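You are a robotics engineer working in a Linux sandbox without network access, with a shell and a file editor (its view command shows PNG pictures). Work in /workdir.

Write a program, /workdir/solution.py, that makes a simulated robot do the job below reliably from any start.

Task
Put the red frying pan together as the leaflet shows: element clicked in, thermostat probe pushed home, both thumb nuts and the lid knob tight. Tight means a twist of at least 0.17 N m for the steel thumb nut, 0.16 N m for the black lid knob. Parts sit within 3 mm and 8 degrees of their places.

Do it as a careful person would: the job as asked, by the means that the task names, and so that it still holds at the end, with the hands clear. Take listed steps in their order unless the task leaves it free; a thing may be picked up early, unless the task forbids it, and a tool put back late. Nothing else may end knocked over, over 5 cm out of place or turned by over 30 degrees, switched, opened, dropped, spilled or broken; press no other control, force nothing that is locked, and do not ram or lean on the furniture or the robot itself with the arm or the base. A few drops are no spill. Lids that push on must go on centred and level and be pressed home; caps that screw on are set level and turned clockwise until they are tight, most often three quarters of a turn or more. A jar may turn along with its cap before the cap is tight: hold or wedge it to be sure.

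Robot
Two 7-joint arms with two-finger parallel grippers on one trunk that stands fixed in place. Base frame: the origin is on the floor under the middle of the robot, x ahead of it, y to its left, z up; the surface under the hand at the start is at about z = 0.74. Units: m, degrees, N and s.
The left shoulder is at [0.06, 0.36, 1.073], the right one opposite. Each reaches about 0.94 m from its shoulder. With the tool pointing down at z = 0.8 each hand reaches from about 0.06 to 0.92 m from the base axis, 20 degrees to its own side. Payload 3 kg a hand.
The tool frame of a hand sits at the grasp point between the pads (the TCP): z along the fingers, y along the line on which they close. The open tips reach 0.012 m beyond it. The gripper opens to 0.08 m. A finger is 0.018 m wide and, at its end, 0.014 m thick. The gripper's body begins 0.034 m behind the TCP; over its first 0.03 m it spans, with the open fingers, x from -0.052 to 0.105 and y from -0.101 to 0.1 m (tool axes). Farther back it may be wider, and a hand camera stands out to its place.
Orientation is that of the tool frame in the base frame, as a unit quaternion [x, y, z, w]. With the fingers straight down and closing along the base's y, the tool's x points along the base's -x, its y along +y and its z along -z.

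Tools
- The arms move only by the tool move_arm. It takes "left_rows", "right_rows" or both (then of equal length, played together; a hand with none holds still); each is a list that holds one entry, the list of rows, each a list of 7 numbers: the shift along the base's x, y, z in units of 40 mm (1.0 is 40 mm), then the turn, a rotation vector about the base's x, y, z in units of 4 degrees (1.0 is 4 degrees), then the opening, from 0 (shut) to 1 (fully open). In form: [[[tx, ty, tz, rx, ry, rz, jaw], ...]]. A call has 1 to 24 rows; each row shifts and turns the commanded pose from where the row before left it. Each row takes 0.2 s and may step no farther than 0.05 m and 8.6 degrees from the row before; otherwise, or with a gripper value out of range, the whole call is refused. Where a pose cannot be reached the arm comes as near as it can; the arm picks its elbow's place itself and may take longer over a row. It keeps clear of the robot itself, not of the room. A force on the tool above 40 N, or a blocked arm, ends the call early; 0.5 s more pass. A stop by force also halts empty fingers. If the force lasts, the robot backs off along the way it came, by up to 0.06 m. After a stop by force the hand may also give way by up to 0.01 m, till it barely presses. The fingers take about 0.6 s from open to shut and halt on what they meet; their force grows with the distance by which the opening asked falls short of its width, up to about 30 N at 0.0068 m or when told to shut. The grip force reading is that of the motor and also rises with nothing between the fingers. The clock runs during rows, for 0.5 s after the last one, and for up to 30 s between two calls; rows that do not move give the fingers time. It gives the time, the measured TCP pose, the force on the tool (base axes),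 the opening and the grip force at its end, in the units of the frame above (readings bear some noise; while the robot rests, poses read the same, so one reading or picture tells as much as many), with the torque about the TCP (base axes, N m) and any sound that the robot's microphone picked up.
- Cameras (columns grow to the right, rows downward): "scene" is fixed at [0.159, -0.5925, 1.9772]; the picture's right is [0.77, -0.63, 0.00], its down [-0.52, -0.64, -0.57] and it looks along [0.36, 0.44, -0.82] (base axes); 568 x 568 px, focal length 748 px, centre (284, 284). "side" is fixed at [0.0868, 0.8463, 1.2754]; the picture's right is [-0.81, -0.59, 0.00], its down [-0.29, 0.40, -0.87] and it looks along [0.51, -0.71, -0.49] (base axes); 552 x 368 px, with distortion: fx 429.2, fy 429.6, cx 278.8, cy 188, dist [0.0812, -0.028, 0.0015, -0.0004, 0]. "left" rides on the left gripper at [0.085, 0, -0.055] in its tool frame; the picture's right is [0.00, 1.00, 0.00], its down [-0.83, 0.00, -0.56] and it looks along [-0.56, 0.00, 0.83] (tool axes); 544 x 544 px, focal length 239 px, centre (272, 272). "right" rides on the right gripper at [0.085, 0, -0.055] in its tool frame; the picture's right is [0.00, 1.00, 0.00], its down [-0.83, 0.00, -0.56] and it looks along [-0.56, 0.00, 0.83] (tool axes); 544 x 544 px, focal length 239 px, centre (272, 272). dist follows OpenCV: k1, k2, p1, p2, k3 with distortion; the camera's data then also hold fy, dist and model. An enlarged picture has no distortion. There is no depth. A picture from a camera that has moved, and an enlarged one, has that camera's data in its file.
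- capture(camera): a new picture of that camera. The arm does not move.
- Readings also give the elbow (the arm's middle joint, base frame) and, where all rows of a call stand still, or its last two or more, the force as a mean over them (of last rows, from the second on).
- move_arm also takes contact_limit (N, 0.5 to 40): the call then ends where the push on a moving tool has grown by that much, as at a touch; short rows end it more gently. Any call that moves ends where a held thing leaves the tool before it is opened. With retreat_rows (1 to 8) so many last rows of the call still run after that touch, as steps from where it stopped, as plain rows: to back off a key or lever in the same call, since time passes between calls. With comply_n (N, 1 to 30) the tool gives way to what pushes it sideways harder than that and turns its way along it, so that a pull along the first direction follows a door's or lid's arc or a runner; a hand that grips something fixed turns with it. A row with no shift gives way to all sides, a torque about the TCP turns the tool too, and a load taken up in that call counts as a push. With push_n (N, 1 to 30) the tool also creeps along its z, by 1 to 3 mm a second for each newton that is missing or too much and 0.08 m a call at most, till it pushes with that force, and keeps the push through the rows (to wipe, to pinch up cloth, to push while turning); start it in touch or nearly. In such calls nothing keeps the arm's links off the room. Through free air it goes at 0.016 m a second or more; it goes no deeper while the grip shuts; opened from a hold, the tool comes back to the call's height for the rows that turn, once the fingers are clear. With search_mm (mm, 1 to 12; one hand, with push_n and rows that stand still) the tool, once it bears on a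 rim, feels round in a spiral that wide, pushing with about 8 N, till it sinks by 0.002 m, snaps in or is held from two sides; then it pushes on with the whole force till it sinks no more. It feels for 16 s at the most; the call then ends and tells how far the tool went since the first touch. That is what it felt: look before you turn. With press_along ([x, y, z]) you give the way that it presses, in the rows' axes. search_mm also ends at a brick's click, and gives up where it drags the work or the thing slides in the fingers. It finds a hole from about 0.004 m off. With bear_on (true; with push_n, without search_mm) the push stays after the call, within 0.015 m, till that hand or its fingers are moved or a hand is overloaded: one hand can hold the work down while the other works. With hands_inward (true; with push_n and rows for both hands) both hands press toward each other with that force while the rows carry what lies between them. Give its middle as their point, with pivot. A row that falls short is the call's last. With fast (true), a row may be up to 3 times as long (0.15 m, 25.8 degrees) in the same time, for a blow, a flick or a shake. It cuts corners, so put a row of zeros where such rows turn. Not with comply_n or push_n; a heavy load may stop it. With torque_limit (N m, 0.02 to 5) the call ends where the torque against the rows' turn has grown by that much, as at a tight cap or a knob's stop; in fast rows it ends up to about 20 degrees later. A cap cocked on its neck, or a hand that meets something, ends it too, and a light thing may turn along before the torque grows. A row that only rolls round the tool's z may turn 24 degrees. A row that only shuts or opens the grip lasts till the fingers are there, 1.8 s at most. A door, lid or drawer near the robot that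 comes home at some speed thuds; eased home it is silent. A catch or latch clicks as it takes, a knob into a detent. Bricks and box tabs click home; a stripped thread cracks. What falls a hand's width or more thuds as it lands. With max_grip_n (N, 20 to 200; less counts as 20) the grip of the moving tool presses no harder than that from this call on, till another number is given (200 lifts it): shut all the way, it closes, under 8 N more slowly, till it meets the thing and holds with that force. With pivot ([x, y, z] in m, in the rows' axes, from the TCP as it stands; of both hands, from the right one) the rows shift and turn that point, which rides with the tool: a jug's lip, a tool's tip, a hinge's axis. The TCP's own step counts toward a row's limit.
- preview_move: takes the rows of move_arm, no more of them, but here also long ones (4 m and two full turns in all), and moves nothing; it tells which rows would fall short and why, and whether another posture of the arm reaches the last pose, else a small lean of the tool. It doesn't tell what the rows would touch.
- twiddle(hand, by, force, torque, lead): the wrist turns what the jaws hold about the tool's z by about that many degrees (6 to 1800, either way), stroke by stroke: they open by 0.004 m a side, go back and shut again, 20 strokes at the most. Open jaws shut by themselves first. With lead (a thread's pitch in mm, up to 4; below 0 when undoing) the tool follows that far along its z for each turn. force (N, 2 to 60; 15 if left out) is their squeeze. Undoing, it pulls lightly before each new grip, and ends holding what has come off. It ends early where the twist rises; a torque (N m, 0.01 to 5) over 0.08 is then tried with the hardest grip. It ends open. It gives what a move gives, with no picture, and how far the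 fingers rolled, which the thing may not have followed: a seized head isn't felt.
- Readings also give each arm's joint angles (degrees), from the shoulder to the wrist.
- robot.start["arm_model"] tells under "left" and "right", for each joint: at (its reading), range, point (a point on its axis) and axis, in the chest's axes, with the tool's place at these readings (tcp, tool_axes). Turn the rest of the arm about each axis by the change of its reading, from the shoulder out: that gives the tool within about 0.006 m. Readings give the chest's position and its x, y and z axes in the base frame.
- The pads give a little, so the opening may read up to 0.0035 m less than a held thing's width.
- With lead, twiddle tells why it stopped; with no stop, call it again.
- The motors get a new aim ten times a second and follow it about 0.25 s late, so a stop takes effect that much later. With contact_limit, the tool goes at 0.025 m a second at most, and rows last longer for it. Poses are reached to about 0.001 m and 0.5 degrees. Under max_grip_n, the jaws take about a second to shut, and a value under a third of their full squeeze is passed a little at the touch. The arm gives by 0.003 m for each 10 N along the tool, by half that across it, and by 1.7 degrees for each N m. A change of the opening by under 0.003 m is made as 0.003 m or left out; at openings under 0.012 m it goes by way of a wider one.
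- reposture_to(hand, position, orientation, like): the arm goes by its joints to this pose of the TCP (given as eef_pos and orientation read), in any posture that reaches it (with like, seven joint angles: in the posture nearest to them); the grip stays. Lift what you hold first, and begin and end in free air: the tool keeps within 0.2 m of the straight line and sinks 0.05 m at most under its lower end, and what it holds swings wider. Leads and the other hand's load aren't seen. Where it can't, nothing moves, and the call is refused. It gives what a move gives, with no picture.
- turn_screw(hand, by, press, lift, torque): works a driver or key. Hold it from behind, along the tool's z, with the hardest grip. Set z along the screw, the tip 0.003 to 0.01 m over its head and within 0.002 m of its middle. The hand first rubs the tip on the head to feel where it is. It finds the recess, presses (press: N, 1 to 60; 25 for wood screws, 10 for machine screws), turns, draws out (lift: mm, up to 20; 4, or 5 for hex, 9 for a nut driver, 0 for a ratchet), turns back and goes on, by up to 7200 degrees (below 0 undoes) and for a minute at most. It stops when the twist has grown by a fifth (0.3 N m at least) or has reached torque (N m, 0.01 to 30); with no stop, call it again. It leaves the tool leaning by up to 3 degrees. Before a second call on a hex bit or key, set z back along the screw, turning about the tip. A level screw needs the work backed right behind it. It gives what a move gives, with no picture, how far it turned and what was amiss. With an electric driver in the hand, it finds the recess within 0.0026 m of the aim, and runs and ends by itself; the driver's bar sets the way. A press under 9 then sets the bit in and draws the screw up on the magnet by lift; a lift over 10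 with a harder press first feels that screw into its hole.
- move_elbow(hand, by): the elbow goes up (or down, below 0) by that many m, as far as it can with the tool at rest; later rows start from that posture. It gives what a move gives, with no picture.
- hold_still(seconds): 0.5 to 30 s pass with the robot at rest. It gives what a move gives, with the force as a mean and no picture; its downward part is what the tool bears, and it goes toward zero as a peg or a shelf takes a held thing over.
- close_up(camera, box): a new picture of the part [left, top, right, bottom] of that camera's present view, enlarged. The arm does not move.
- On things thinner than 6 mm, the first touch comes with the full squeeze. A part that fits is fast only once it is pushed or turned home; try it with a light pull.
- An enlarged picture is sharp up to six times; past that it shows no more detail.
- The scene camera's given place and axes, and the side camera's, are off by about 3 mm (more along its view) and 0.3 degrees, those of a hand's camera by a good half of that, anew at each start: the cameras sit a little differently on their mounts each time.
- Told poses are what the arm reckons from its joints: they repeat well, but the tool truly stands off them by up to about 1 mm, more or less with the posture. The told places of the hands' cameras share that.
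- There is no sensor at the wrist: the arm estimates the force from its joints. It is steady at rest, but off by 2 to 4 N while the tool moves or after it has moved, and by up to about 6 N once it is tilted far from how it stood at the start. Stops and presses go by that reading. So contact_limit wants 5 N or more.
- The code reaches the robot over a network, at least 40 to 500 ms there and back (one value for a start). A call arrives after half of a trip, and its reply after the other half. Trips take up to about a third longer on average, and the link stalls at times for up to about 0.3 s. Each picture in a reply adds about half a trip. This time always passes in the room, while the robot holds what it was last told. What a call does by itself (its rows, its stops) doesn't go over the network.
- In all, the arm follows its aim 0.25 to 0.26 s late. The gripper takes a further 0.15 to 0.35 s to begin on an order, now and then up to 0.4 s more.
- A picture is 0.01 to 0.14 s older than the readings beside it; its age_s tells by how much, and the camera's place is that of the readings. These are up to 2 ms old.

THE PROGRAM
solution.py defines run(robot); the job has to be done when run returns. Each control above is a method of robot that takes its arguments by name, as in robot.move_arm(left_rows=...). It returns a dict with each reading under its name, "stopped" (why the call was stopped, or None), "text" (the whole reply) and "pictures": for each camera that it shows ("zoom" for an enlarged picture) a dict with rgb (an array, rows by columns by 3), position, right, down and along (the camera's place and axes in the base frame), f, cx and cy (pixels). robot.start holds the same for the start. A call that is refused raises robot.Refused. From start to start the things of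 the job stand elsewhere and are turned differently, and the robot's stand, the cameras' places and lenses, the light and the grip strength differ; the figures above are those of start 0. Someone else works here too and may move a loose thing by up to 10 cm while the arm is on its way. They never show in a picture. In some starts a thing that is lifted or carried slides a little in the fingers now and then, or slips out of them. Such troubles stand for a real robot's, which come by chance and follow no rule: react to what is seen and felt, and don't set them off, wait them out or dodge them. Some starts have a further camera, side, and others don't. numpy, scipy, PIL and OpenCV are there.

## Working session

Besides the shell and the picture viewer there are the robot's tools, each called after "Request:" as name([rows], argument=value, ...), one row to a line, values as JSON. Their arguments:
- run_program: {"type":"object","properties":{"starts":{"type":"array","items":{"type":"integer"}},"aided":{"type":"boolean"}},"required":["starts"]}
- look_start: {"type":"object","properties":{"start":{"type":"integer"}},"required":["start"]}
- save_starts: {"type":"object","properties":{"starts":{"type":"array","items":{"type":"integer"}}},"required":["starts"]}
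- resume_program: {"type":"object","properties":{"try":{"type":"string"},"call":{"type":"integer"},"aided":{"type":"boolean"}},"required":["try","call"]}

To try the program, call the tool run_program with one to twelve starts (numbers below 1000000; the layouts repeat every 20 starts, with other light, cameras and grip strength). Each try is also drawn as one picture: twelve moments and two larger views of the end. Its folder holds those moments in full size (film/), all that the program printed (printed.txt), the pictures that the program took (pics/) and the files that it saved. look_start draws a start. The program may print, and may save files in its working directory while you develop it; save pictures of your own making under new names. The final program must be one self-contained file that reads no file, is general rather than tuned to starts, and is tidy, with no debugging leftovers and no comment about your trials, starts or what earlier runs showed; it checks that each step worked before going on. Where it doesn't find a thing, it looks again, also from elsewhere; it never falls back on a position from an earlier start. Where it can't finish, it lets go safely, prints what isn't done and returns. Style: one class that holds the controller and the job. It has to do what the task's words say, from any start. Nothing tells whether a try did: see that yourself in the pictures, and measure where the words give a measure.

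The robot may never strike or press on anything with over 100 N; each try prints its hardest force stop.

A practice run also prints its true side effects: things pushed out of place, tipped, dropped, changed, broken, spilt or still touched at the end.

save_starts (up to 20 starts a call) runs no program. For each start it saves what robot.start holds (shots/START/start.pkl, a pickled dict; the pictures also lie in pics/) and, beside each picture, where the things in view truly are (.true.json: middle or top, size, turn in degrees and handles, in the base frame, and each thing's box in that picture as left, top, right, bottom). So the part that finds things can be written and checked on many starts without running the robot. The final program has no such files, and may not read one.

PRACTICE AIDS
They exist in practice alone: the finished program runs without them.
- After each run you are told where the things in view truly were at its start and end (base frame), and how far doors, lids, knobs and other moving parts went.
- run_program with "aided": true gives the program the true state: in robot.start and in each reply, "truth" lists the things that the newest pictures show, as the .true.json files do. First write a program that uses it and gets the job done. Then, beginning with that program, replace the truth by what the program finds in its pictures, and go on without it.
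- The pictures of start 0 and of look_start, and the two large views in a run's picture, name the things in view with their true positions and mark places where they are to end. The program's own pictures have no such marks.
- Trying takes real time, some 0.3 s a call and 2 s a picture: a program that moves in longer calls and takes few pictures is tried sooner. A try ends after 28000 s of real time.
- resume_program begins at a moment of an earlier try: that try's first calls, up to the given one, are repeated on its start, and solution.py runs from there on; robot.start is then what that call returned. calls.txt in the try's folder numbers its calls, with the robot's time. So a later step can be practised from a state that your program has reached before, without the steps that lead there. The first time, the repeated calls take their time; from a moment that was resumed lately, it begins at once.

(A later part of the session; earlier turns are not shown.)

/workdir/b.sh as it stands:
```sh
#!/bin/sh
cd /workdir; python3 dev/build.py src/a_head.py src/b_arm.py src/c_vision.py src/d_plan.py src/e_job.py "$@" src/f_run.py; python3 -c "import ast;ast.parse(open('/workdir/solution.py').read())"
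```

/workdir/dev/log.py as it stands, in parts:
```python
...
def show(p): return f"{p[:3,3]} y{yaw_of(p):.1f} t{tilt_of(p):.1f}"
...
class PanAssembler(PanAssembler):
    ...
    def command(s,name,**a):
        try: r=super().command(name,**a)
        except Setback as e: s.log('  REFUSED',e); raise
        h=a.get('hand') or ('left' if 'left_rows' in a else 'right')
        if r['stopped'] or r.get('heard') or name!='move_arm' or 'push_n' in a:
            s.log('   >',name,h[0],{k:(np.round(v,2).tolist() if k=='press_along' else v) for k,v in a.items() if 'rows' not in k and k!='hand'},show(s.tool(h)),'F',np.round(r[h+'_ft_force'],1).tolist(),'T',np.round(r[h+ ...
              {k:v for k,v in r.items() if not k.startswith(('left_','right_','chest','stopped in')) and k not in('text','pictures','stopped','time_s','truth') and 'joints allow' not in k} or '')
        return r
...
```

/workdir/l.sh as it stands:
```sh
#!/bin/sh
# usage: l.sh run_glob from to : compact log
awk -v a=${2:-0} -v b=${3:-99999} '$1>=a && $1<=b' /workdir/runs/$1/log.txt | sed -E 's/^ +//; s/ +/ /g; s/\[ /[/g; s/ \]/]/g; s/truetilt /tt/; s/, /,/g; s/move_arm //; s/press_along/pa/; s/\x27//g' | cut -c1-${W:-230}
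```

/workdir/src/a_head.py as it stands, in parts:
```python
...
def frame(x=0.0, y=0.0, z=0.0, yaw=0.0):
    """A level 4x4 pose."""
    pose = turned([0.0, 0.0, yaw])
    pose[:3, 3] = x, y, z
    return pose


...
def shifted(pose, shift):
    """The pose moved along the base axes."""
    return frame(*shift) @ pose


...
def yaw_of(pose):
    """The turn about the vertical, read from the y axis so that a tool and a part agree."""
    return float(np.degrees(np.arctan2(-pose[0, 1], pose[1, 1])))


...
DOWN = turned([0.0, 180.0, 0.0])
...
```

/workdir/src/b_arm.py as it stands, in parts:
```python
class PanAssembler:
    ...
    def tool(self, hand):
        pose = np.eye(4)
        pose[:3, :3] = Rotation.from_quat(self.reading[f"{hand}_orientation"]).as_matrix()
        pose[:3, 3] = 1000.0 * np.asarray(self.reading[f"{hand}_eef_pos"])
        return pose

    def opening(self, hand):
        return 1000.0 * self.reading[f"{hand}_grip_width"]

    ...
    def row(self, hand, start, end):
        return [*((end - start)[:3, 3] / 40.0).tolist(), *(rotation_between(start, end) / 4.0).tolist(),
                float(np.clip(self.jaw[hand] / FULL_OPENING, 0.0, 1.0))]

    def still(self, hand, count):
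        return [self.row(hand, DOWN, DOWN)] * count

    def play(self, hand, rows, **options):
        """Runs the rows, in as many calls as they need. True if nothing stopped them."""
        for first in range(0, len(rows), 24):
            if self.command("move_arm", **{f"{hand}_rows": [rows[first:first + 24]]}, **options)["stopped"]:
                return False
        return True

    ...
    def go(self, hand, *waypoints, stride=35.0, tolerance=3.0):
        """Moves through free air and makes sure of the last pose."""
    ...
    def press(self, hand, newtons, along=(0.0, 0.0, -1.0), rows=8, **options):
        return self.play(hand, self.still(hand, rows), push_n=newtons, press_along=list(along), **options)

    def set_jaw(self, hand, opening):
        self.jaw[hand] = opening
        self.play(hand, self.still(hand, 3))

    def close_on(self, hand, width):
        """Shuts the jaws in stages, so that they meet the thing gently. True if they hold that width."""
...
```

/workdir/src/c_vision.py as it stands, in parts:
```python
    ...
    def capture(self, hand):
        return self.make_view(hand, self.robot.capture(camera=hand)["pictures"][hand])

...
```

```bash
cd /workdir && cat dev/x6.py; for r in runs/01[2-9]_start9 runs/02*_start9; do if grep -q -i "probe" $r/printed.txt; then echo "=== $r"; cut -c1-260 $r/printed.txt | head -60; fi; done
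```

```text
def run(robot):
    s=X(robot); h='right'
    for i in range(3):
        r=s.command('twiddle',hand=h,by=900,lead=1.0,torque=0.25); s.report('nut','pan',cam=h)
        print(r['text'][r['text'].index('chest axes')+60:])
        if r['fingers rolled']<800: break
    s.jaw[h]=38; s.move(h,shifted(s.tool(h),[0,0,100])); s.begin()
    pan=frame(562.4,76.3,798,-90.6)
    s.over(h,s.view_pose(apply(pan,[0,0,45]),190,0,30)); pan=s.meas(h,'pan',pan); pan=frame(*pan[:3,3],0)
    p=frame(*s.g('lid')[:3,3],0)
    held=s.pick(h,'lid',p,frame(0,0,38)@DOWN,28)
    place=lambda z: pan@frame(0,0,z)@inverse(held)
    s.over(h,place(70),z=930)
    held=s.inhand(h,'lid',held)
    s.exact(h,place(55))
    s.move(h,place(25),step=3,contact_limit=6,rest=1); print(show(inverse(pan)@s.tool(h)@held))
    lid=s.tool(h)@held
    s.set_jaw(h,44); s.move(h,shifted(s.tool(h),[0,0,90]),rest=2); lid=s.meas(h,'lid',lid); s.report('lid','pan',cam=h)
    p=frame(*s.g('knob')[:3,3],0)
    held=s.pick(h,'knob',p,frame(0,0,25)@DOWN,40)
    lid=frame(*lid[:3,3],0)
    place=lambda z: lid@frame(0,0,z)@inverse(held)
    s.over(h,place(75),z=960)
    held=s.inhand(h,'knob',held)
    s.exact(h,place(58))
    s.move(h,place(35),step=2,contact_limit=5,rest=1); print(show(inverse(lid)@s.tool(h)@held))
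    s.report('lid','knob',cam=h)
    for i in range(5):
        r=s.command('twiddle',hand=h,by=720,lead=1.0,torque=0.25); s.report('lid','knob',cam=h)
        print(r['text'][r['text'].index('chest axes')+60:])
        if r['fingers rolled']<700: break
    s.jaw[h]=54; s.move(h,shifted(s.tool(h),[0,0,60]))
    st=frame(562.5,75.8,740,-90.5)
    held=s.pick(h,'probe',s.g('probe'),frame(0,-5,21,90)@DOWN,44)
    place=lambda y,z: st@frame(0,y,z)@inverse(held)
    s.over(h,place(-175,45),z=900)
    held=s.inhand(h,'probe',held)
    s.exact(h,place(-173,26.5)); s.capture(h)
    s.move(h,place(-140,26.5),step=3,contact_limit=5,rest=1); print(show(inverse(st)@s.tool(h)@held))
    for n in (6,10,15,20):
        s.play(h,s.still(h,8),push_n=n,press_along=st[:3,1].tolist()); print(show(inverse(st)@s.tool(h)@held)); s.report('stand','probe',cam=h)
        if 'heard' in s.reading: break
    s.set_jaw(h,58); s.move(h,shifted(s.tool(h),[0,0,100]),rest=2); s.report('stand','probe',cam=h)
=== runs/016_start9
  > twiddle {'hand': 'right', 'by': 900, 'lead': 1.0, 'torque': 0.25} [559.9 -37.  864.5] yaw 175.6 tilt 0.3 F [-1.7 -0.5 -0.1] T [0.11, -0.13, 0.1] w 37.2 g 0.2 STOP:the wrist rose to the torque asked for {'fingers rolled': 454.0, 'strokes': 8}
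  T red pan [0.562, 0.075, 0.826] -91.0 0 [0.798, 0.854]
  T steel thumb nut [0.56, -0.037, 0.849] 161.0 0 [0.842, 0.856]
  T steel thumb nut [0.575, -0.086, 0.747] 45.0 0 [0.74, 0.754]
0]]
fingers rolled: 454.0
strokes: 8
stopped: the twist at the wrist rose to the torque asked for
  M pan [562.   75.2 798.8] yaw -90.9 tilt 0.1 0.79
  M lid [ 594.2 -305.2  744.2] yaw 0.0 tilt 0.1 0.91
  > move_arm {'contact_limit': 8} [ 594.2 -305.2  782.1] yaw 0.2 tilt 0.5 F [-0.5 -0.9 -0.8] T [0.11, 0.06, 0.0] w 42.0 g 0.1  {}
  grabbed 27.5 35.2 [-0.8 -1.1 -1.1]
  F [-0.3 -0.7 -3.1] [0.13, -0.1, 0.03]
  inhand lid [ 594.1 -304.9  784.4] yaw 0.0 tilt 0.1 0.92 0 grasp [-0.1 -0.  38.2] yaw 0.2 tilt 0.6
  inhand lid [562.1  75.1 869.5] yaw 0.0 tilt 0.2 0.89 0 grasp [-0.3  0.  38.1] yaw 0.2 tilt 0.6
  > move_arm {'contact_limit': 6} [562.1  75.3 875.3] yaw 0.2 tilt 0.6 F [-0.1 -1.1 -3.2] T [0.12, 0.14, 0.08] w 27.5 g 35.7 STOP:w 9 (right hand): the force on the tool changed by as much as was asked; the  {}
[ 0.3  0.1 38.3] yaw -0.0 tilt 0.1
  M lid [562.3  75.7 837.4] yaw 0.0 tilt 0.0 0.93
  T red pan [0.562, 0.075, 0.826] -91.0 0 [0.798, 0.854]
  T round glass lid [0.562, 0.075, 0.863] -91.0 0 [0.837, 0.889]
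  M knob [ 366.7 -371.2  744.6] yaw 0.0 tilt 0.1 0.99
  > move_arm {'contact_limit': 8} [ 366.9 -371.3  769.5] yaw 0.0 tilt 0.3 F [-0.2 -0.9  0.2] T [0.11, -0.08, 0.23] w 53.6 g 0.1  {}
  grabbed 38.0 35.4 [-0.1 -1.1  0.1]
  F [-0.3 -0.4 -0.7] [0.16, 0.13, 0.12]
  inhand knob [ 365.6 -370.3  785. ] yaw 0.0 tilt 0.6 1.0 0 grasp [ 1.   0.1 24.1] yaw -0.0 tilt 0.5
  inhand knob [562.7  75.8 913.3] yaw -0.1 tilt 0.2 0.97 0 grasp [ 1.   0.1 24.2] yaw -0.0 tilt 0.5
  > move_arm {'contact_limit': 5} [563.   76.  905.3] yaw -0.1 tilt 0.4 F [0.2 0.  0.1] T [-0.01, 0.05, 0.03] w 38.0 g 35.2 STOP:w 10 (right hand): the force on the tool changed by as much as was asked; the {}
[-0.3  0.4 43.7] yaw -0.1 tilt 0.2
  T round glass lid [0.562, 0.076, 0.863] -92.0 0 [0.837, 0.889]
  T black lid knob [0.562, 0.076, 0.895] 96.0 0 [0.88, 0.91]
  > twiddle {'hand': 'right', 'by': 720, 'lead': 1.0, 'torque': 0.25} [561.6  75.4 903.7] yaw -0.7 tilt 0.5 F [ 0.2  0.1 -0.6] T [-0.04, 0.17, 0.02] w 58.4 g 0.1  {'fingers rolled': 720.0, 'strokes': 6}
  T round glass lid [0.562, 0.075, 0.863] 21.0 0 [0.837, 0.889]
  T black lid knob [0.562, 0.075, 0.894] 96.0 0 [0.879, 0.909]
0]]
fingers rolled: 720.0
strokes: 6
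  > twiddle {'hand': 'right', 'by': 720, 'lead': 1.0, 'torque': 0.25} [562.3  74.4 903.5] yaw -0.9 tilt 0.4 F [-1.  -0.6 -0.3] T [0.18, -0.02, 0.09] w 58.4 g 0.0  {'fingers rolled': 720.0, 'strokes': 5}
  T round glass lid [0.562, 0.074, 0.863] -113.0 0 [0.837, 0.889]
  T black lid knob [0.562, 0.074, 0.892] 96.0 0 [0.877, 0.907]
0]]
fingers rolled: 720.0
strokes: 5
  > twiddle {'hand': 'right', 'by': 720, 'lead': 1.0, 'torque': 0.25} [561.5  75.1 903. ] yaw -1.0 tilt 0.6 F [ 0.1 -1.4 -0.2] T [0.16, 0.08, 0.1] w 58.4 g 0.1  {'fingers rolled': 720.0, 'strokes': 5}
  T round glass lid [0.562, 0.075, 0.863] -104.0 0 [0.837, 0.889]
  T black lid knob [0.562, 0.075, 0.892] 98.0 0 [0.877, 0.907]
0]]
fingers rolled: 720.0
strokes: 5
  > twiddle {'hand': 'right', 'by': 720, 'lead': 1.0, 'torque': 0.25} [561.7  74.8 902.7] yaw -1.1 tilt 0.9 F [-0.3 -0.6 -0.2] T [0.17, 0.05, 0.05] w 58.6 g 0.1  {'fingers rolled': 720.0, 'strokes': 5}
  T round glass lid [0.562, 0.075, 0.863] -98.0 0 [0.837, 0.889]
  T black lid knob [0.562, 0.075, 0.892] 102.0 0 [0.877, 0.907]
0]]
fingers rolled: 720.0
strokes: 5
  > twiddle {'hand': 'right', 'by': 720, 'lead': 1.0, 'torque': 0.25} [562.2  75.  903.2] yaw -1.4 tilt 1.3 F [-0.4 -0.5 -0.1] T [0.04, 0.05, 0.08] w 58.6 g 0.0  {'fingers rolled': 720.0, 'strokes': 5}
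  T round glass lid [0.563, 0.075, 0.863] -96.0 0 [0.837, 0.889]
  T black lid knob [0.563, 0.075, 0.892] 102.0 0 [0.877, 0.907]
0]]
fingers rolled: 720.0
strokes: 5
=== runs/019_start9
[ 300.2  519.5 1120.6] yaw -0.1 tilt 0.1
120 45 {'every row is in reach': '', 'truth': [{'name': 'frying pan stand', 'centre': [0.524, 0.076, 0.783], 'size': [0.188, 0.263, 0.085], 'yaw': -91.0, 'tilt': 0, 'foot_top_z': [0.74, 0.825]}, {'name': 'red pan', 'centre': [0.562, 0.075, 0.826], 'size': [0.2
120 60 {'every row is in reach': '', 'truth': [{'name': 'frying pan stand', 'centre': [0.524, 0.076, 0.783], 'size': [0.188, 0.263, 0.085], 'yaw': -91.0, 'tilt': 0, 'foot_top_z': [0.74, 0.825]}, {'name': 'red pan', 'centre': [0.562, 0.075, 0.826], 'size': [0.2
140 45 {'every row is in reach': '', 'truth': [{'name': 'frying pan stand', 'centre': [0.524, 0.076, 0.783], 'size': [0.188, 0.263, 0.085], 'yaw': -91.0, 'tilt': 0, 'foot_top_z': [0.74, 0.825]}, {'name': 'red pan', 'centre': [0.562, 0.075, 0.826], 'size': [0.2
140 60 {'left hand would fall short': 'row 2, 3 (row 2: joint 2, 4 at its end (1 is at the shoulder); short by 0.193 m and 35.0 degrees; another posture of the arm reaches the last pose)', 'truth': [{'name': 'frying pan stand', 'centre': [0.524, 0.076, 0.783],
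160 45 {'every row is in reach': '', 'truth': [{'name': 'frying pan stand', 'centre': [0.524, 0.076, 0.783], 'size': [0.188, 0.263, 0.085], 'yaw': -91.0, 'tilt': 0, 'foot_top_z': [0.74, 0.825]}, {'name': 'red pan', 'centre': [0.562, 0.075, 0.826], 'size': [0.2
160 60 {'left hand would fall short': 'row 1, 2, 3, 4 (row 1: joint 2, 4 at its end (1 is at the shoulder); short by 0.032 m and 5.0 degrees; another posture of the arm reaches the last pose)', 'truth': [{'name': 'frying pan stand', 'centre': [0.524, 0.076, 0.
180 45 {'left hand would fall short': 'row 2, 3 (row 2: the arm would meet the other arm; short by 0.048 m and 5.0 degrees; another posture of the arm reaches the last pose)', 'truth': [{'name': 'frying pan stand', 'centre': [0.524, 0.076, 0.783], 'size': [0.1
180 60 {'left hand would fall short': 'row 1, 2, 3, 4 (row 1: joint 2, 4 at its end (1 is at the shoulder); short by 0.035 m and 4.0 degrees; another posture of the arm reaches the last pose)', 'truth': [{'name': 'frying pan stand', 'centre': [0.524, 0.076, 0.
200 45 {'left hand would fall short': 'row 2, 3, 4 (row 2: the arm would meet the other arm; short by 0.179 m and 16.0 degrees; another posture of the arm reaches the last pose)', 'truth': [{'name': 'frying pan stand', 'centre': [0.524, 0.076, 0.783], 'size': 
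200 60 {'every row is in reach': '', 'truth': [{'name': 'frying pan stand', 'centre': [0.524, 0.076, 0.783], 'size': [0.188, 0.263, 0.085], 'yaw': -91.0, 'tilt': 0, 'foot_top_z': [0.74, 0.825]}, {'name': 'red pan', 'centre': [0.562, 0.075, 0.826], 'size': [0.2
220 45 {'left hand would fall short': 'row 2, 3, 4 (row 2: the arm would meet the other arm; short by 0.249 m and 26.0 degrees; another posture of the arm reaches the last pose)', 'truth': [{'name': 'frying pan stand', 'centre': [0.524, 0.076, 0.783], 'size': 
220 60 {'left hand would fall short': 'row 2, 3, 4 (row 2: the arm would meet the other arm; short by 0.245 m and 30.0 degrees; another posture of the arm reaches the last pose)', 'truth': [{'name': 'frying pan stand', 'centre': [0.524, 0.076, 0.783], 'size': 
left hand would fall short: row 2, 3, 4 (row 2: the arm would meet the other arm; short by 0.245 m and 30.0 degrees; another posture of the arm reaches the last pose)
  > move_arm {} [ 376.6  340.5 1038.7] yaw -20.8 tilt 31.0 F [-2.   0.2  0.4] T [0.1, -0.1, 0.26] w 0.0 g 27.9  {'left hand out of reach, approached as far as the arm can': 'row 6 (row 6: joint 2, 4 at its end (1 is at the shoulder); short by 0.009 m and 2.0 d
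[-60.2, -98.4, 54.1, 173.5, 85.0, 93.3, -71.4] [-0.0413, 0.049, 1.0749]
  > move_arm {} [ 381.8  332.9 1034.3] yaw -21.7 tilt 32.0 F [-0.7  0.5  0.1] T [0.08, 0.02, 0.04] w 0.0 g 28.3  {'left hand out of reach, approached as far as the arm can': 'row 1 (row 1: joint 2, 4 at its end (1 is at the shoulder); short by 0.01 m and 1.0 d
[-59.0, -98.7, 56.2, 173.8, 88.1, 92.8, -71.3] [-0.0451, 0.051, 1.0701] [496.5 130.5 873.8] yaw -40.0 tilt 60.0
  > move_arm {'contact_limit': 6} [ 388.1  324.5 1028.4] yaw -22.2 tilt 32.9 F [-0.9  1.2 -1.1] T [-0.1, -0.05, 0.15] w 0.0 g 28.6  {'left hand out of reach, approached as far as the arm can': 'row 5 (row 5: joint 2, 4 at its end (1 is at the shoulder); short 
  > move_arm {'contact_limit': 6} [ 397.3  313.1 1016.9] yaw -23.4 tilt 34.0 F [ 0.8 -0.3 -1. ] T [0.11, 0.06, 0.28] w 0.0 g 27.8  {'left hand out of reach, approached as far as the arm can': 'row 7 (row 7: joint 4 at its end (1 is at the shoulder); short by 0
  > move_arm {'contact_limit': 6} [426.3 262.2 973.3] yaw -28.5 tilt 40.9 F [-2.4  0.7 -0.1] T [0.01, -0.05, 0.3] w 0.0 g 27.7  {}
  > move_arm {'contact_limit': 6} [454.9 212.  930.1] yaw -32.7 tilt 47.5 F [ 0.3  1.  -0.6] T [0.02, 0.22, 0.31] w 0.0 g 28.1  {}
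  > move_arm {'contact_limit': 6} [457.6 207.7 926.5] yaw -33.2 tilt 48.0 F [-0.4  0.1  0.7] T [-0.02, 0.21, 0.37] w 0.0 g 28.1  {}
  > move_arm {'push_n': 15, 'press_along': [0, 0, -1], 'bear_on': True} [457.4 207.5 903.5] yaw -33.4 tilt 48.2 F [-0.6  0.6  0. ] T [-0.01, -0.01, 0.25] w 0.0 g 27.7  {}
  T red pan [0.562, 0.075, 0.826] -91.0 0 [0.798, 0.854]
  T round glass lid [0.562, 0.075, 0.863] -104.0 0 [0.837, 0.889]
  T black lid knob [0.562, 0.075, 0.892] 98.0 0 [0.877, 0.907]
  > twiddle {'hand': 'right', 'by': -200, 'lead': np.float64(-1.0)} [561.3  75.  902.7] yaw -161.0 tilt 0.2 F [-1.3 -0.6 -0.5] T [0.1, -0.04, 0.1] w 58.4 g 0.1  {'fingers rolled': -200.0, 'strokes': 2}
  T red pan [0.562, 0.075, 0.826] -91.0 0 [0.798, 0.854]
  T round glass lid [0.561, 0.075, 0.863] 95.0 0 [0.837, 0.889]
  T black lid knob [0.561, 0.075, 0.892] -62.0 0 [0.877, 0.907]
[-1.0, -0.5, -1.2] [0.4577, 0.2075, 0.8885]
  > twiddle {'hand': 'right', 'by': 720, 'lead': np.float64(1.0), 'torque': 0.25} [561.3  75.6 901.2] yaw 18.4 tilt 1.1 F [-0.8 -0.1  0.6] T [0.11, 0.02, 0.08] w 58.8 g 0.0  {'fingers rolled': 720.0, 'strokes': 5}
  T red pan [0.562, 0.075, 0.826] -91.0 0 [0.798, 0.854]
  T round glass lid [0.561, 0.075, 0.863] 103.0 0 [0.837, 0.889]
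  T black lid knob [0.561, 0.075, 0.892] -58.0 0 [0.877, 0.907]
[-0.5, -0.8, -1.0] [0.4577, 0.2075, 0.8885]
```

```bash
cd /workdir && tail -32 runs/016_start9/printed.txt | cut -c1-240; cat runs/032_start44/printed.txt; ls start0 start0/pics; cat start0/pics/000_scene.true.json 2>/dev/null | head -c 3000
```

```text
  > twiddle {'hand': 'right', 'by': 720, 'lead': 1.0, 'torque': 0.25} [562.2  75.  903.2] yaw -1.4 tilt 1.3 F [-0.4 -0.5 -0.1] T [0.04, 0.05, 0.08] w 58.6 g 0.0  {'fingers rolled': 720.0, 'strokes': 5}
  T round glass lid [0.563, 0.075, 0.863] -96.0 0 [0.837, 0.889]
  T black lid knob [0.563, 0.075, 0.892] 102.0 0 [0.877, 0.907]
0]]
fingers rolled: 720.0
strokes: 5
  M probe [ 402.8 -286.1  744. ] yaw 104.8 tilt 0.7 0.9
  > move_arm {'contact_limit': 8} [ 408.1 -284.6  765.5] yaw -165.3 tilt 0.7 F [ 0.3 -0.8  0.6] T [0.22, 0.01, 0.11] w 57.5 g 0.1  {}
  grabbed 43.7 36.1 [-0.9 -0.2  4.2]
  F [ 0.3 -0.7 -1.4] [0.12, 0.17, -0.04]
  inhand probe [ 402.  -286.4  783.4] yaw 104.7 tilt 0.8 0.72 39 grasp [ 0.  -5.8 22.2] yaw 90.1 tilt 0.3
  inhand probe [387.9  77.9 786.1] yaw -90.3 tilt 0.2 0.65 39 grasp [ 0.  -5.4 22. ] yaw 89.8 tilt 0.4
  > move_arm {'contact_limit': 5} [393.3  78.5 789.6] yaw -0.5 tilt 0.3 F [-0.8 -1.2  2.4] T [0.15, -0.06, 0.18] w 43.7 g 36.4 STOP:w 5 (right hand): the force on the tool changed by as much as was asked; the  {}
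[  -1.2 -163.9   27.6] yaw 0.2 tilt 0.1
  > move_arm {'push_n': 6, 'press_along': [0.9999619230641713, -0.008726535498373988, 0.0]} [399.3  78.3 789.5] yaw -0.3 tilt 0.4 F [-2.8 -1.4  5.3] T [0.17, -0.12, 0.19] w 43.7 g 35.8  {}
[  -1.1 -157.8   27.5] yaw 0.4 tilt 0.1
  T frying pan stand [0.524, 0.076, 0.782] -91.0 0 [0.74, 0.825]
  T grey thermostat probe [0.416, 0.078, 0.785] -90.0 0 [0.768, 0.802]
  > move_arm {'push_n': 10, 'press_along': [0.9999619230641713, -0.008726535498373988, 0.0]} [412.2  78.2 789.5] yaw -0.5 tilt 0.4 F [-2.7 -1.1  5.3] T [0.1, -0.37, 0.09] w 43.7 g 36.1  {}
[  -1.1 -144.9   27.5] yaw 0.2 tilt 0.1
  T frying pan stand [0.524, 0.076, 0.782] -91.0 0 [0.74, 0.825]
  T grey thermostat probe [0.428, 0.078, 0.785] -90.0 0 [0.768, 0.802]
  > move_arm {'push_n': 15, 'press_along': [0.9999619230641713, -0.008726535498373988, 0.0]} [413.7  78.7 789.1] yaw -0.7 tilt 0.5 F [-15.8  -0.1   5.6] T [-0.07, -0.33, -0.05] w 43.7 g 36.1  {}
[  -1.6 -143.6   27.1] yaw 0.0 tilt 0.3
  T frying pan stand [0.524, 0.076, 0.782] -91.0 0 [0.74, 0.825]
  T grey thermostat probe [0.43, 0.078, 0.785] -91.0 0 [0.768, 0.802]
  > move_arm {'push_n': 20, 'press_along': [0.9999619230641713, -0.008726535498373988, 0.0]} [414.8  78.7 789.1] yaw -0.6 tilt 0.7 F [-19.9  -2.5   8.7] T [-0.13, -0.36, -0.3] w 43.7 g 36.4  {}
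[  -1.5 -142.6   27. ] yaw 0.1 tilt 0.6
  T frying pan stand [0.525, 0.076, 0.783] -91.0 0 [0.74, 0.825]
  T grey thermostat probe [0.431, 0.078, 0.785] -91.0 0 [0.768, 0.802]
  T frying pan stand [0.525, 0.076, 0.782] -91.0 0 [0.74, 0.825]
  T grey thermostat probe [0.431, 0.078, 0.785] -91.0 0 [0.768, 0.802]
Trying again: the right hand was stopped on its way
Trying again: the pictures don't show the stand where it was expected
Trying again: the pan is nowhere to be seen
Trying again: the pan is nowhere to be seen
Trying again: the pan is nowhere to be seen
Not done: probe (the pan is nowhere to be seen)
start0:
pics

start0/pics:
000_left.json
000_left.png
000_right.json
000_right.png
000_scene.json
000_scene.png
000_side.json
000_side.png
```

View /workdir/runs/032_start44/film.png

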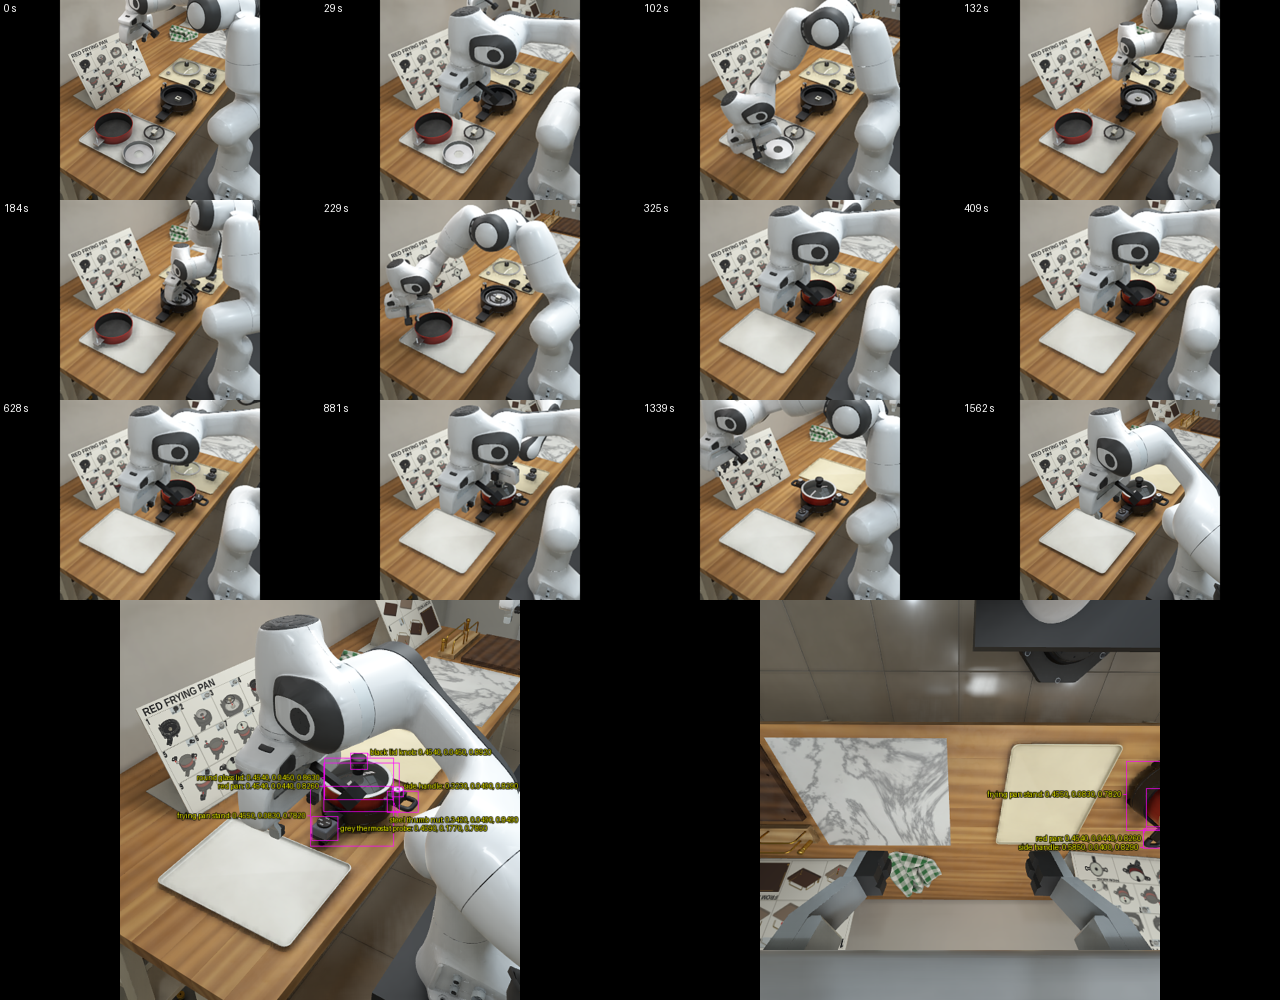

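```bash
cd /workdir && W=250 ./l.sh 032_start42 0 420 | grep -v "find \|held off\|M \(dish\|element\|pan\|lid\|socket\|rim\)" | head -150
```

```text
2 0 calibrate right True [-1.6 -1.9 -0.6] [-0. 0.2 0.5]
5 3 calibrate left True [-0.5 -1.4 -0.8] [0.2 0.2 0.3]
5 3 == take_stock real 4
18 26 == place_stand real 68
23 68 M stand [21,23] sup 0.73/9 [574.6 101.5 741.5] y76.8 t0.1 d[-0.6 0.1 -0.3] err [-0.8 1. 1.5] y-0.2 tt0
23 68 == clear_the_way real 94
23 68 == fit_part dish real 94
27 76 fetch dish left grip [0. 65.6 20.5] y-0.0 t19.0 w 3.2
40 99 touch_down -3.2 xy [-0.1 0.5]
40 99 let_go [574.3 101.7 781.7] y-73.3 t11.9
46 106 inspect dish True [0.6 -0.6 -0.8] tilt 0.2
46 106 == fit_part element real 129
50 110 fetch element left grip [0. 0. 23.5] y-0.0 t0.0 w 19.5
65 133 > l {contact_limit: 6.0} [573.6 100.7 798.7] y-103.1 t0.6 F [0.9,0.6,1.2] T [-0.07,0.07,-0.03] w 19.6 STOP:w 7 (left hand): the force on the tool changed by as much as was asked; the c 
65 133 touch_down 1.0 xy [-0.3 -0.6]
66 135 > l {push_n: 15.0,pa: [0.0,0.0,-1.0]} [574.3 100.8 798.5] y-103.2 t0.5 F [-2.8,0.7,14.9] T [-0.09,0.2,0.0] w 19.6 
67 138 > l {push_n: 22.0,pa: [0.0,0.0,-1.0]} [574.3 100.7 798.3] y-103.2 t0.5 F [-4.5,1.8,19.5] T [-0.05,0.21,-0.01] w 19.6 
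68 140 > l {push_n: 28.0,pa: [0.0,0.0,-1.0]} [573.9 100.7 797.4] y-103.2 t0.6 F [-7.8,4.5,28.8] T [0.0,0.29,0.02] w 19.6 {heard: snap}
68 140 let_go [574.1 101. 774.7] y-103.4 t0.1
75 149 inspect element True [-0.1 0. -1.4] tilt 0.4
75 149 == fit_part pan real 176
79 154 fetch pan left grip [53.5 -63.7 32.] y-140.0 t6.0 w 3.2
94 181 > l {contact_limit: 6.0} [648.3 138.8 830.5] y-65.0 t6.6 F [1.4,-0.7,-0.6] T [0.2,-0.36,0.08] w 3.2 STOP:w 8 (left hand): the force on the tool changed by as much as was asked; the c 
94 181 touch_down -0.6 xy [-0. 0.2]
94 181 let_go [574.3 101.6 798.7] y76.9 t0.2
100 190 inspect pan True [0.7 0. -1.1] tilt 0.2
100 190 == fit_part first handle real 216
104 196 M lug [102,104] sup 0.89/1 [575.3 102.8 797.4] y77.1 t0.7 d[0.8 0.7 -0.7] 
104 196 fetch handle left grip [0. 0. 23.] y-0.0 t0.0 w 39.7
107 203 M handle [107] sup 0.99/1 [570.1 -154.1 743.5] y-89.8 t0.7 d[-0.8 0.3 -0.9] err [-0.9 0.9 -0.5] y0.2 tt0
109 206 M handle [107,109] sup 0.79/6 [570.3 -154. 744.2] y-89.9 t0.2 d[0.3 0.1 0.7] err [-0.7 1. 0.2] y0.1 tt0
115 215 M handle [115] sup 0.90/1 [570.8 -155. 779.2] y-90.1 t0.6 d[0.6 -1.4 -0.2] err [-0.2 0. 0.2] y-0.1 tt0
118 222 M handle [118] sup 0.93/1 [600.4 211.6 871.3] y77.0 t0.4 d[-0. -0.5 0.2] err [0.7 0.1 0.3] y-0.0 tt0
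120 225 > l {contact_limit: 6.0} [600.7 210.3 870.1] y77.1 t0.9 F [2.0,0.2,0.7] T [-0.17,0.2,0.09] w 39.8 STOP:w 5 (left hand): the force on the tool changed by as much as was asked; the c 
120 225 touch_down 29.1 xy [0.3 -0.2]
121 230 > l {push_n: 8.0,pa: [0.0,0.0,-1.0],search_mm: 4.0} [600.9 210.5 841.3] y77.2 t0.4 F [1.0,-2.1,0.4] T [0.11,0.2,-0.02] w 39.8 STOP:w 8 (left hand): it sank and bears again,or is held from two sides; the comm {the left tool went since the firs
121 230 let_go [601.2 212. 818.3] y77.0 t0.1
127 237 M handle [125,127] sup 0.88/2 [601.6 212.8 817.6] y77.1 t0.3 d[0.8 1. -0.4] err [0.9 0.3 -0.4] y0.1 tt0
127 237 inspect first handle True [1.1 -0.6 -0.4] tilt 0.3
127 237 == fit_part second handle real 273
132 248 M lug [130,132] sup 0.95/1 [574.8 103.3 801.1] y-103.5 t1.5 d[-0.8 0.6 3.6] 
132 248 fetch handle right grip [0. 0. 23.] y180.0 t0.0 w 39.7
134 251 M handle [134] sup 0.99/1 [492.4 -155.4 744.9] y-90.0 t0.0 d[-0.3 -1. 0.7] err [-0.6 -0.4 0.9] y-0.0 tt0
136 253 M handle [134,136] sup 0.95/1 [492.3 -155.3 745.1] y-90.0 t0.5 d[-0. 0. 0.2] err [-0.7 -0.3 1.1] y0.0 tt0
143 263 M handle [143] sup 0.94/1 [492.2 -155.6 780.1] y-90.1 t0.1 d[-0.5 0.3 -0.7] err [-0.8 0.4 1.1] y-0.1 tt0
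145 266 M handle [145] sup 0.88/1 [549. -5.3 873.6] y-102.2 t0.7 d[-0.2 0.4 0.] err [-0.9 0.2 1.6] y-0.2 tt0
147 272 > r {contact_limit: 6.0} [549.1 -7.2 848.6] y76.5 t0.5 F [-1.2,0.8,1.8] T [-0.09,-0.11,0.24] w 39.6 STOP:w 13 (right hand): the force on the tool changed by as much as was asked; the 
147 272 touch_down 6.0 xy [0.6 -0.2]
148 276 > r {push_n: 8.0,pa: [0.0,0.0,-1.0],search_mm: 4.0} [546.9 -9.2 842.3] y76.9 t0.3 F [-0.5,-0.5,2.1] T [0.05,-0.04,0.17] w 39.6 STOP:w 8 (right hand): it sank and bears again,or is held from two sides; the com {the right tool went since the fi
148 276 let_go [546.8 -8.7 818.4] y-102.7 t0.5
154 283 M handle [152,154] sup 0.87/2 [547. -8.6 819.5] y-102.8 t1.5 d[-1.6 -2. 0.8] err [-0.3 0.9 2.5] y0.2 tt2
154 283 inspect second handle True [2.3 -1.1 0.8] tilt 1.5
154 283 == fit_part first nut real 334
159 294 M handle [157,159] sup 0.87/2 [600.6 210.2 817.6] y77.0 t1.0 d[1. -2.5 -0.6] err [0.9 -0.3 0.6] y0.0 tt1
159 294 M stud [157,159] sup 0.79/6 [600.6 209.6 852.8] y77.0 t0.7 d[0.6 0.2 -0.4] 
159 294 fetch nut left grip [0. 0. 15.] y-0.0 t0.0 w 23.7
161 299 M nut [161] sup 1.00/1 [641.6 -149.7 742.7] y-90.0 t0.2 d[-0.5 -0.2 -2.] err [0.6 0.3 -1.3] y-0.0 tt0
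163 301 M nut [161,163] sup 0.99/1 [641. -149.1 744.1] y-90.0 t0.8 d[-0.6 0.6 1.3] err [0. 0.9 0.1] y0.0 tt0
170 311 M nut [170] sup 0.98/1 [641. -148.9 778.9] y-90.0 t0.2 d[-0.4 -0.9 0.1] err [-0. 0.1 -0.1] y-0.0 tt0
172 316 M nut [172] sup 1.00/1 [601.1 209.7 877.2] y-72.7 t0.1 d[0. -0. 0.] err [0.1 0.7 0.2] y-0.0 tt0
175 320 > l {contact_limit: 6.0} [600.2 210.6 863.3] y-73.1 t1.0 F [2.4,-1.0,2.4] T [0.05,0.32,0.03] w 23.6 STOP:w 6 (left hand): the force on the tool changed by as much as was asked; the c 
175 320 touch_down 1.2 xy [-0.1 0.1]
175 320 let_go [600.4 209.7 848.2] y-73.0 t0.3
179 325 M nut [179] sup 1.00/1 [600.4 210.5 853.9] y-73.0 t0.4 d[-0. 0.9 5.7] err [-0.6 0.5 5.9] y0.0 tt0
181 328 M nut [179,181] sup 0.96/1 [601. 210.1 847.7] y-73.0 t0.2 d[0.5 -0.4 -6.2] err [-0. 0.1 -0.3] y-0.0 tt0
184 395 > twiddle l {by: 900.0,lead: 1.0,torque: 0.3} [600.3 209.9 860.6] y-73.9 t0.4 F [0.6,-1.6,0.8] T [0.04,-0.02,-0.02] w 37.7 {fingers rolled: 900.0,strokes: 7}
185 459 > twiddle l {by: 900.0,lead: 1.0,torque: 0.3} [600.3 210. 857.4] y-74.7 t1.1 F [0.7,-0.7,1.1] T [0.06,0.09,0.01] w 37.7 {fingers rolled: 900.0,strokes: 7}
186 524 > twiddle l {by: 900.0,lead: 1.0,torque: 0.3} [600.7 208.9 857.6] y-140.0 t1.0 F [0.9,-1.9,1.0] T [0.11,0.18,0.01] w 37.7 {fingers rolled: 666.0,strokes: 7}
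187 556 > twiddle l {by: np.float64(454.72402908701406),lead: 1.0,torque: 0.3} [601.3 209.1 858.2] y125.6 t0.9 F [1.6,-2.1,1.6] T [0.13,0.27,-0.01] w 37.2 {fingers rolled: 455.0,strokes: 4}
193 570 M nut [190,193] sup 0.91/1 [601.3 210.1 842.8] y-73.0 t1.1 d[0.7 0.5 1.8] err [0.3 1.1 0.8] y-0.0 tt0
193 570 inspect first nut True [0.6 -0.6 1.8] tilt 1.1
193 570 == fit_part second nut real 795
198 581 M handle [196,198] sup 0.84/3 [546.5 -8.1 819.7] y-104.2 t2.1 d[-2.1 2.6 1.6] err [-0.1 0.5 3.7] y-0.2 tt3
198 581 M stud [196,198] sup 0.85/3 [546.9 -8.9 855.5] y-104.4 t0.9 d[-1.2 -2.3 1.7] 
198 581 fetch nut right grip [0. 0. 21.3] y-0.0 t0.0 w 23.7
200 584 M nut [200] sup 1.00/1 [772.8 -148.1 744.2] y75.0 t0.1 d[-0.1 -0.7 -0.6] err [0.8 -0.1 0.2] y0.0 tt0
202 587 M nut [200,202] sup 0.89/1 [772.3 -148.1 745.] y75.0 t0.5 d[-0.5 0. 0.8] err [0.3 -0.1 1.] y0.0 tt0
207 594 M nut [207] sup 0.98/1 [772.3 -148.2 780.5] y75.1 t0.2 d[-0.3 0.3 -0.6] err [0.3 -0.2 1.5] y0.0 tt0
209 598 M nut [209] sup 0.98/1 [548.2 -8.6 879.9] y75.9 t0.0 d[0. 0.2 -0.1] err [0.2 0.4 0.9] y0.0 tt0
212 603 > r {contact_limit: 6.0} [547.5 -9. 870.2] y75.8 t0.4 F [0.0,0.6,0.7] T [-0.12,-0.06,0.11] w 23.6 STOP:w 7 (right hand): the force on the tool changed by as much as was asked; the 
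212 603 touch_down -1.4 xy [0.8 0.3]
212 603 let_go [547.7 -8.6 848.3] y75.9 t0.2
216 608 M nut [216] sup 1.00/1 [547.6 -8.8 848.3] y75.9 t0.0 d[-0.1 -0.2 0.1] err [0.6 0.2 0.3] y-0.0 tt0
218 610 M nut [216,218] sup 0.94/1 [547.7 -9. 849.2] y75.9 t0.4 d[0.1 -0.2 0.9] err [0.7 -0. 1.2] y-0.0 tt0
221 677 > twiddle r {by: 900.0,lead: 1.0,torque: 0.3} [547.5 -8.6 862.9] y74.9 t1.2 F [-2.0,0.3,0.4] T [0.04,-0.26,-0.01] w 38.2 {fingers rolled: 900.0,strokes: 7}
222 741 > twiddle r {by: 900.0,lead: 1.0,torque: 0.3} [547.2 -9.1 862.] y73.9 t1.6 F [-1.3,0.0,-0.3] T [-0.01,-0.13,0.01] w 37.7 {fingers rolled: 900.0,strokes: 7}
223 781 > twiddle r {by: np.float64(687.8535820831166),lead: 1.0,torque: 0.3} [547.4 -8.8 862.2] y-10.1 t1.4 F [0.2,-0.1,-0.6] T [0.03,0.11,0.02] w 37.6 STOP:the wrist rose to the torque asked for {fingers rolled: 437.0,strokes: 5}
228 787 M nut [226,228] sup 0.91/1 [547.1 -8.6 842.9] y75.9 t0.5 d[0.1 0.3 -0.7] err [0.1 0.4 0.9] y0.0 tt0
228 787 inspect second nut True [-0.4 0. -0.7] tilt 0.5
228 787 == fit_part lid real 1152
232 793 fetch lid right grip [0. 0. 38.] y-0.0 t0.0 w 27.5
247 819 touch_down -1.4 xy [-0.3 0.1]
247 819 let_go [573.8 100.2 836.9] y90.8 t0.2
253 827 inspect lid True [-0.2 0.1 -0.5] tilt 0.1
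253 827 == fit_part knob real 1197
257 832 fetch knob right grip [0. 0. 25.] y-0.0 t0.0 w 38.0
259 836 M knob [259] sup 1.00/1 [506.5 -336.6 744.9] y60.0 t0.7 d[-0. -0.1 0.1] err [0.5 0.4 0.9] y0.0 tt0
261 838 M knob [259,261] sup 0.89/1 [507.2 -336.7 745.4] y60.0 t2.2 d[0.7 -0.1 0.5] err [1.2 0.3 1.4] y-0.0 tt0
267 848 M knob [267] sup 1.00/1 [506.9 -338. 780.9] y60.1 t0.6 d[-0.5 -0.7 -0.3] err [-0.1 0. 1.9] y0.0 tt0
269 853 M knob [269] sup 0.94/1 [574.6 99.7 914.2] y90.7 t1.0 d[-0. 0.2 -0.2] err [0.6 0.7 2.2] y-0.0 tt1
273 859 > r {contact_limit: 6.0} [574. 100. 906.4] y90.6 t2.2 F [0.1,-0.9,1.4] T [0.13,0.12,-0.07] w 38.1 STOP:w 8 (right hand): the force on the tool changed by as much as was asked; the 
273 859 touch_down 0.7 xy [0.3 0.3]
273 859 let_go [574.3 100.1 881.3] y90.6 t0.2
277 864 M knob [277] sup 1.00/1 [574.3 99.6 881.4] y90.6 t0.3 d[-0. -0.6 0.1] err [0.3 -0.4 1.4] y0.0 tt0
279 867 M knob [277,279] sup 0.79/20 [574.6 101.3 881.4] y90.6 t4.3 d[0.3 1.7 0.1] err [0.6 1.3 1.4] y-0.0 tt0
282 940 > twiddle r {by: 900.0,lead: 1.0,torque: 0.3} [573.6 97.9 909.8] y90.2 t4.6 F [-0.9,1.4,-0.1] T [-0.05,-0.07,0.0] w 58.5 {fingers rolled: 900.0,strokes: 7}
283 985 > twiddle r {by: 900.0,lead: 1.0,torque: 0.3} [574.6 98.2 919.4] y89.1 t4.4 F [-0.6,0.6,0.4] T [-0.06,0.02,-0.19] w 0.0 STOP: on nothing {fingers rolled: 404.0,strokes: 4}
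288 993 > r {push_n: 18.0,pa: [0.0,0.0,-1.0]} [575.2 101.3 901.7] y90.5 t0.4 F [-8.3,-4.9,17.3] T [-0.3,-0.03,-0.04] w 38.1 
289 994 > r {push_n: 18.0,pa: [0.0,0.0,-1.0]} [575.2 101.4 901.7] y90.5 t0.4 F [-8.8,-5.4,19.3] T [-0.27,-0.01,-0.03] w 38.1 
290 994 > r {push_n: 18.0,pa: [0.0,0.0,-1.0]} [575.2 101.4 901.7] y90.5 t0.2 F [-8.3,-5.0,17.4] T [-0.26,-0.05,-0.05] w 38.1 
291 995 > r {push_n: 18.0,pa: [0.0,0.0,-1.0]} [575.2 101.4 901.7] y90.5 t0.2 F [-8.1,-5.1,17.4] T [-0.25,0.0,-0.03] w 38.1 
292 996 > r {push_n: 18.0,pa: [0.0,0.0,-1.0]} [575.2 101.4 901.6] y90.5 t0.2 F [-8.6,-5.6,19.1] T [-0.26,-0.01,-0.03] w 38.1 
293 1002 > r {push_n: 18.0,torque_limit: 0.55} [574.4 102. 901.7] y58.3 t0.1 F [-1.5,-1.3,0.3] T [0.05,-0.12,-0.04] w 38.1 STOP:w 20 (right hand): the torque grew by the amount asked; the commanded pose is 
299 1009 M knob [297,299] sup 0.88/2 [575.6 103.1 877.8] y90.6 t0.4 d[1.6 3.3 0.4] err [0.6 0.1 0.8] y0.0 tt0
305 1024 M stand [303,305] sup 0.90/1 [575.6 101.6 742.4] y76.3 t0.1 d[1.6 2.3 0.4] err [-0.1 0.5 2.4] y0.3 tt0
305 1024 inspect knob True [1. -0.1 0.] tilt 0.4
305 1024 == fit_part probe real 1550
309 1032 M port [307,309] sup 0.41/20 FAILED
309 1032 SETBACK the pictures dont show the port where it was expected
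309 1032 BACK_OFF
310 1038 LOCATE pan [575.6 102.2 799.3] y76.5 t0.0
339 1096 BACK_OFF
340 1102 LOCATE pan [575.6 102.2 799.3] y76.5 t0.0
368 1155 BACK_OFF
369 1161 LOCATE pan [575.6 102.2 799.3] y76.5 t0.0
397 1214 BACK_OFF
398 1220 LOCATE pan [575.6 102.2 799.3] y76.5 t0.0
```

```bash
cd /workdir && cat > dev/e1.py <<'EOF'

class PanAssembler(PanAssembler):
    def tz(s,h,n=4):
        v=[]
        for _ in range(n):
            s.play(h,s.still(h,1)); v.append(s.reading[h+'_wrist_torque'][2])
        return np.round(v,2).tolist()
    def F(s,h): return np.round(s.reading[h+'_ft_force'],1).tolist()
    def work(s):
        if s.reading['time_s']<900: s.nut()
        else: s.probe()
    def nut(s):
        h='left'; s.jaw[h]=36
        home=frame(601.1,209.7,857,-40)@DOWN
        s.go(h,frame(601.1,209.7,857,-20)@DOWN,tolerance=.5); print('ccw',s.tz(h))
        s.go(h,home,tolerance=.5); print('cw',s.tz(h))
        s.close_on(h,23.7); print('closed',s.opening(h),s.reading[h+'_finger_force'],s.tz(h))
        for i in range(8):
            s.play(h,[s.row(h,DOWN,frame(yaw=-1.0 if i<4 else -4)@DOWN)]*3); print(i,round(yaw_of(s.tool(h)),1),s.reading[h+'_wrist_torque'][2],s.tz(h),s.F(h))
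        s.set_jaw(h,36); print('open',s.tz(h))
        for t in (0.2,0.25,0.3):
            s.go(h,home,tolerance=.5)
            r=s.command('twiddle',hand=h,by=200,lead=1.0,torque=t); print(t,r['text'][r['text'].index('chest axes')+60:].replace('\n',' '),show(s.tool(h)))
            print([ (x['yaw'],x['foot_top_z']) for x in s.robot.capture(camera=h)['truth'] if 'nut' in x['name']])
    def probe(s):
        h='left'; s.jaw[h]=0; along=np.array([-0.045,-0.999,0]); p0=s.tool(h)[:3,3].copy()
        def rep(tag):
            T={t['name'].split()[-1]:t['centre'] for t in s.robot.capture(camera=h)['truth']}
            print(tag,round((s.tool(h)[:3,3]-p0)@along,1),s.F(h),s.reading.get('heard'),T.get('probe'),T.get('stand'))
        def pull():
            for i in range(7):
                s.play(h,[s.row(h,DOWN,shifted(DOWN,-1.0*along))]+s.still(h,3)); rep('pull')
        rep('start'); pull()
        for n in (8,12,16,20,24,28):
            s.press(h,n,along,rows=10); rep(f'push {n}')
            if (s.tool(h)[:3,3]-p0)@along>8: break
        pull()
EOF
./b.sh dev/log.py dev/e1.py; sed -n '185,189p;340,344p' runs/032_start42/calls.txt; sed -n '340,344p' runs/032_start44/calls.txt
```

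```text
185 459.0 s twiddle
186 523.5 s twiddle
187 556.2 s twiddle
188 557.8 s move_arm
189 560.4 s move_arm
340 1102.4 s move_arm
341 1104.7 s move_arm
342 1104.8 s close_up
343 1108.4 s move_arm
344 1108.5 s capture
340 1244.5 s move_arm
341 1247.6 s move_arm
342 1250.5 s move_arm
343 1252.6 s move_arm
344 1254.8 s move_arm
```

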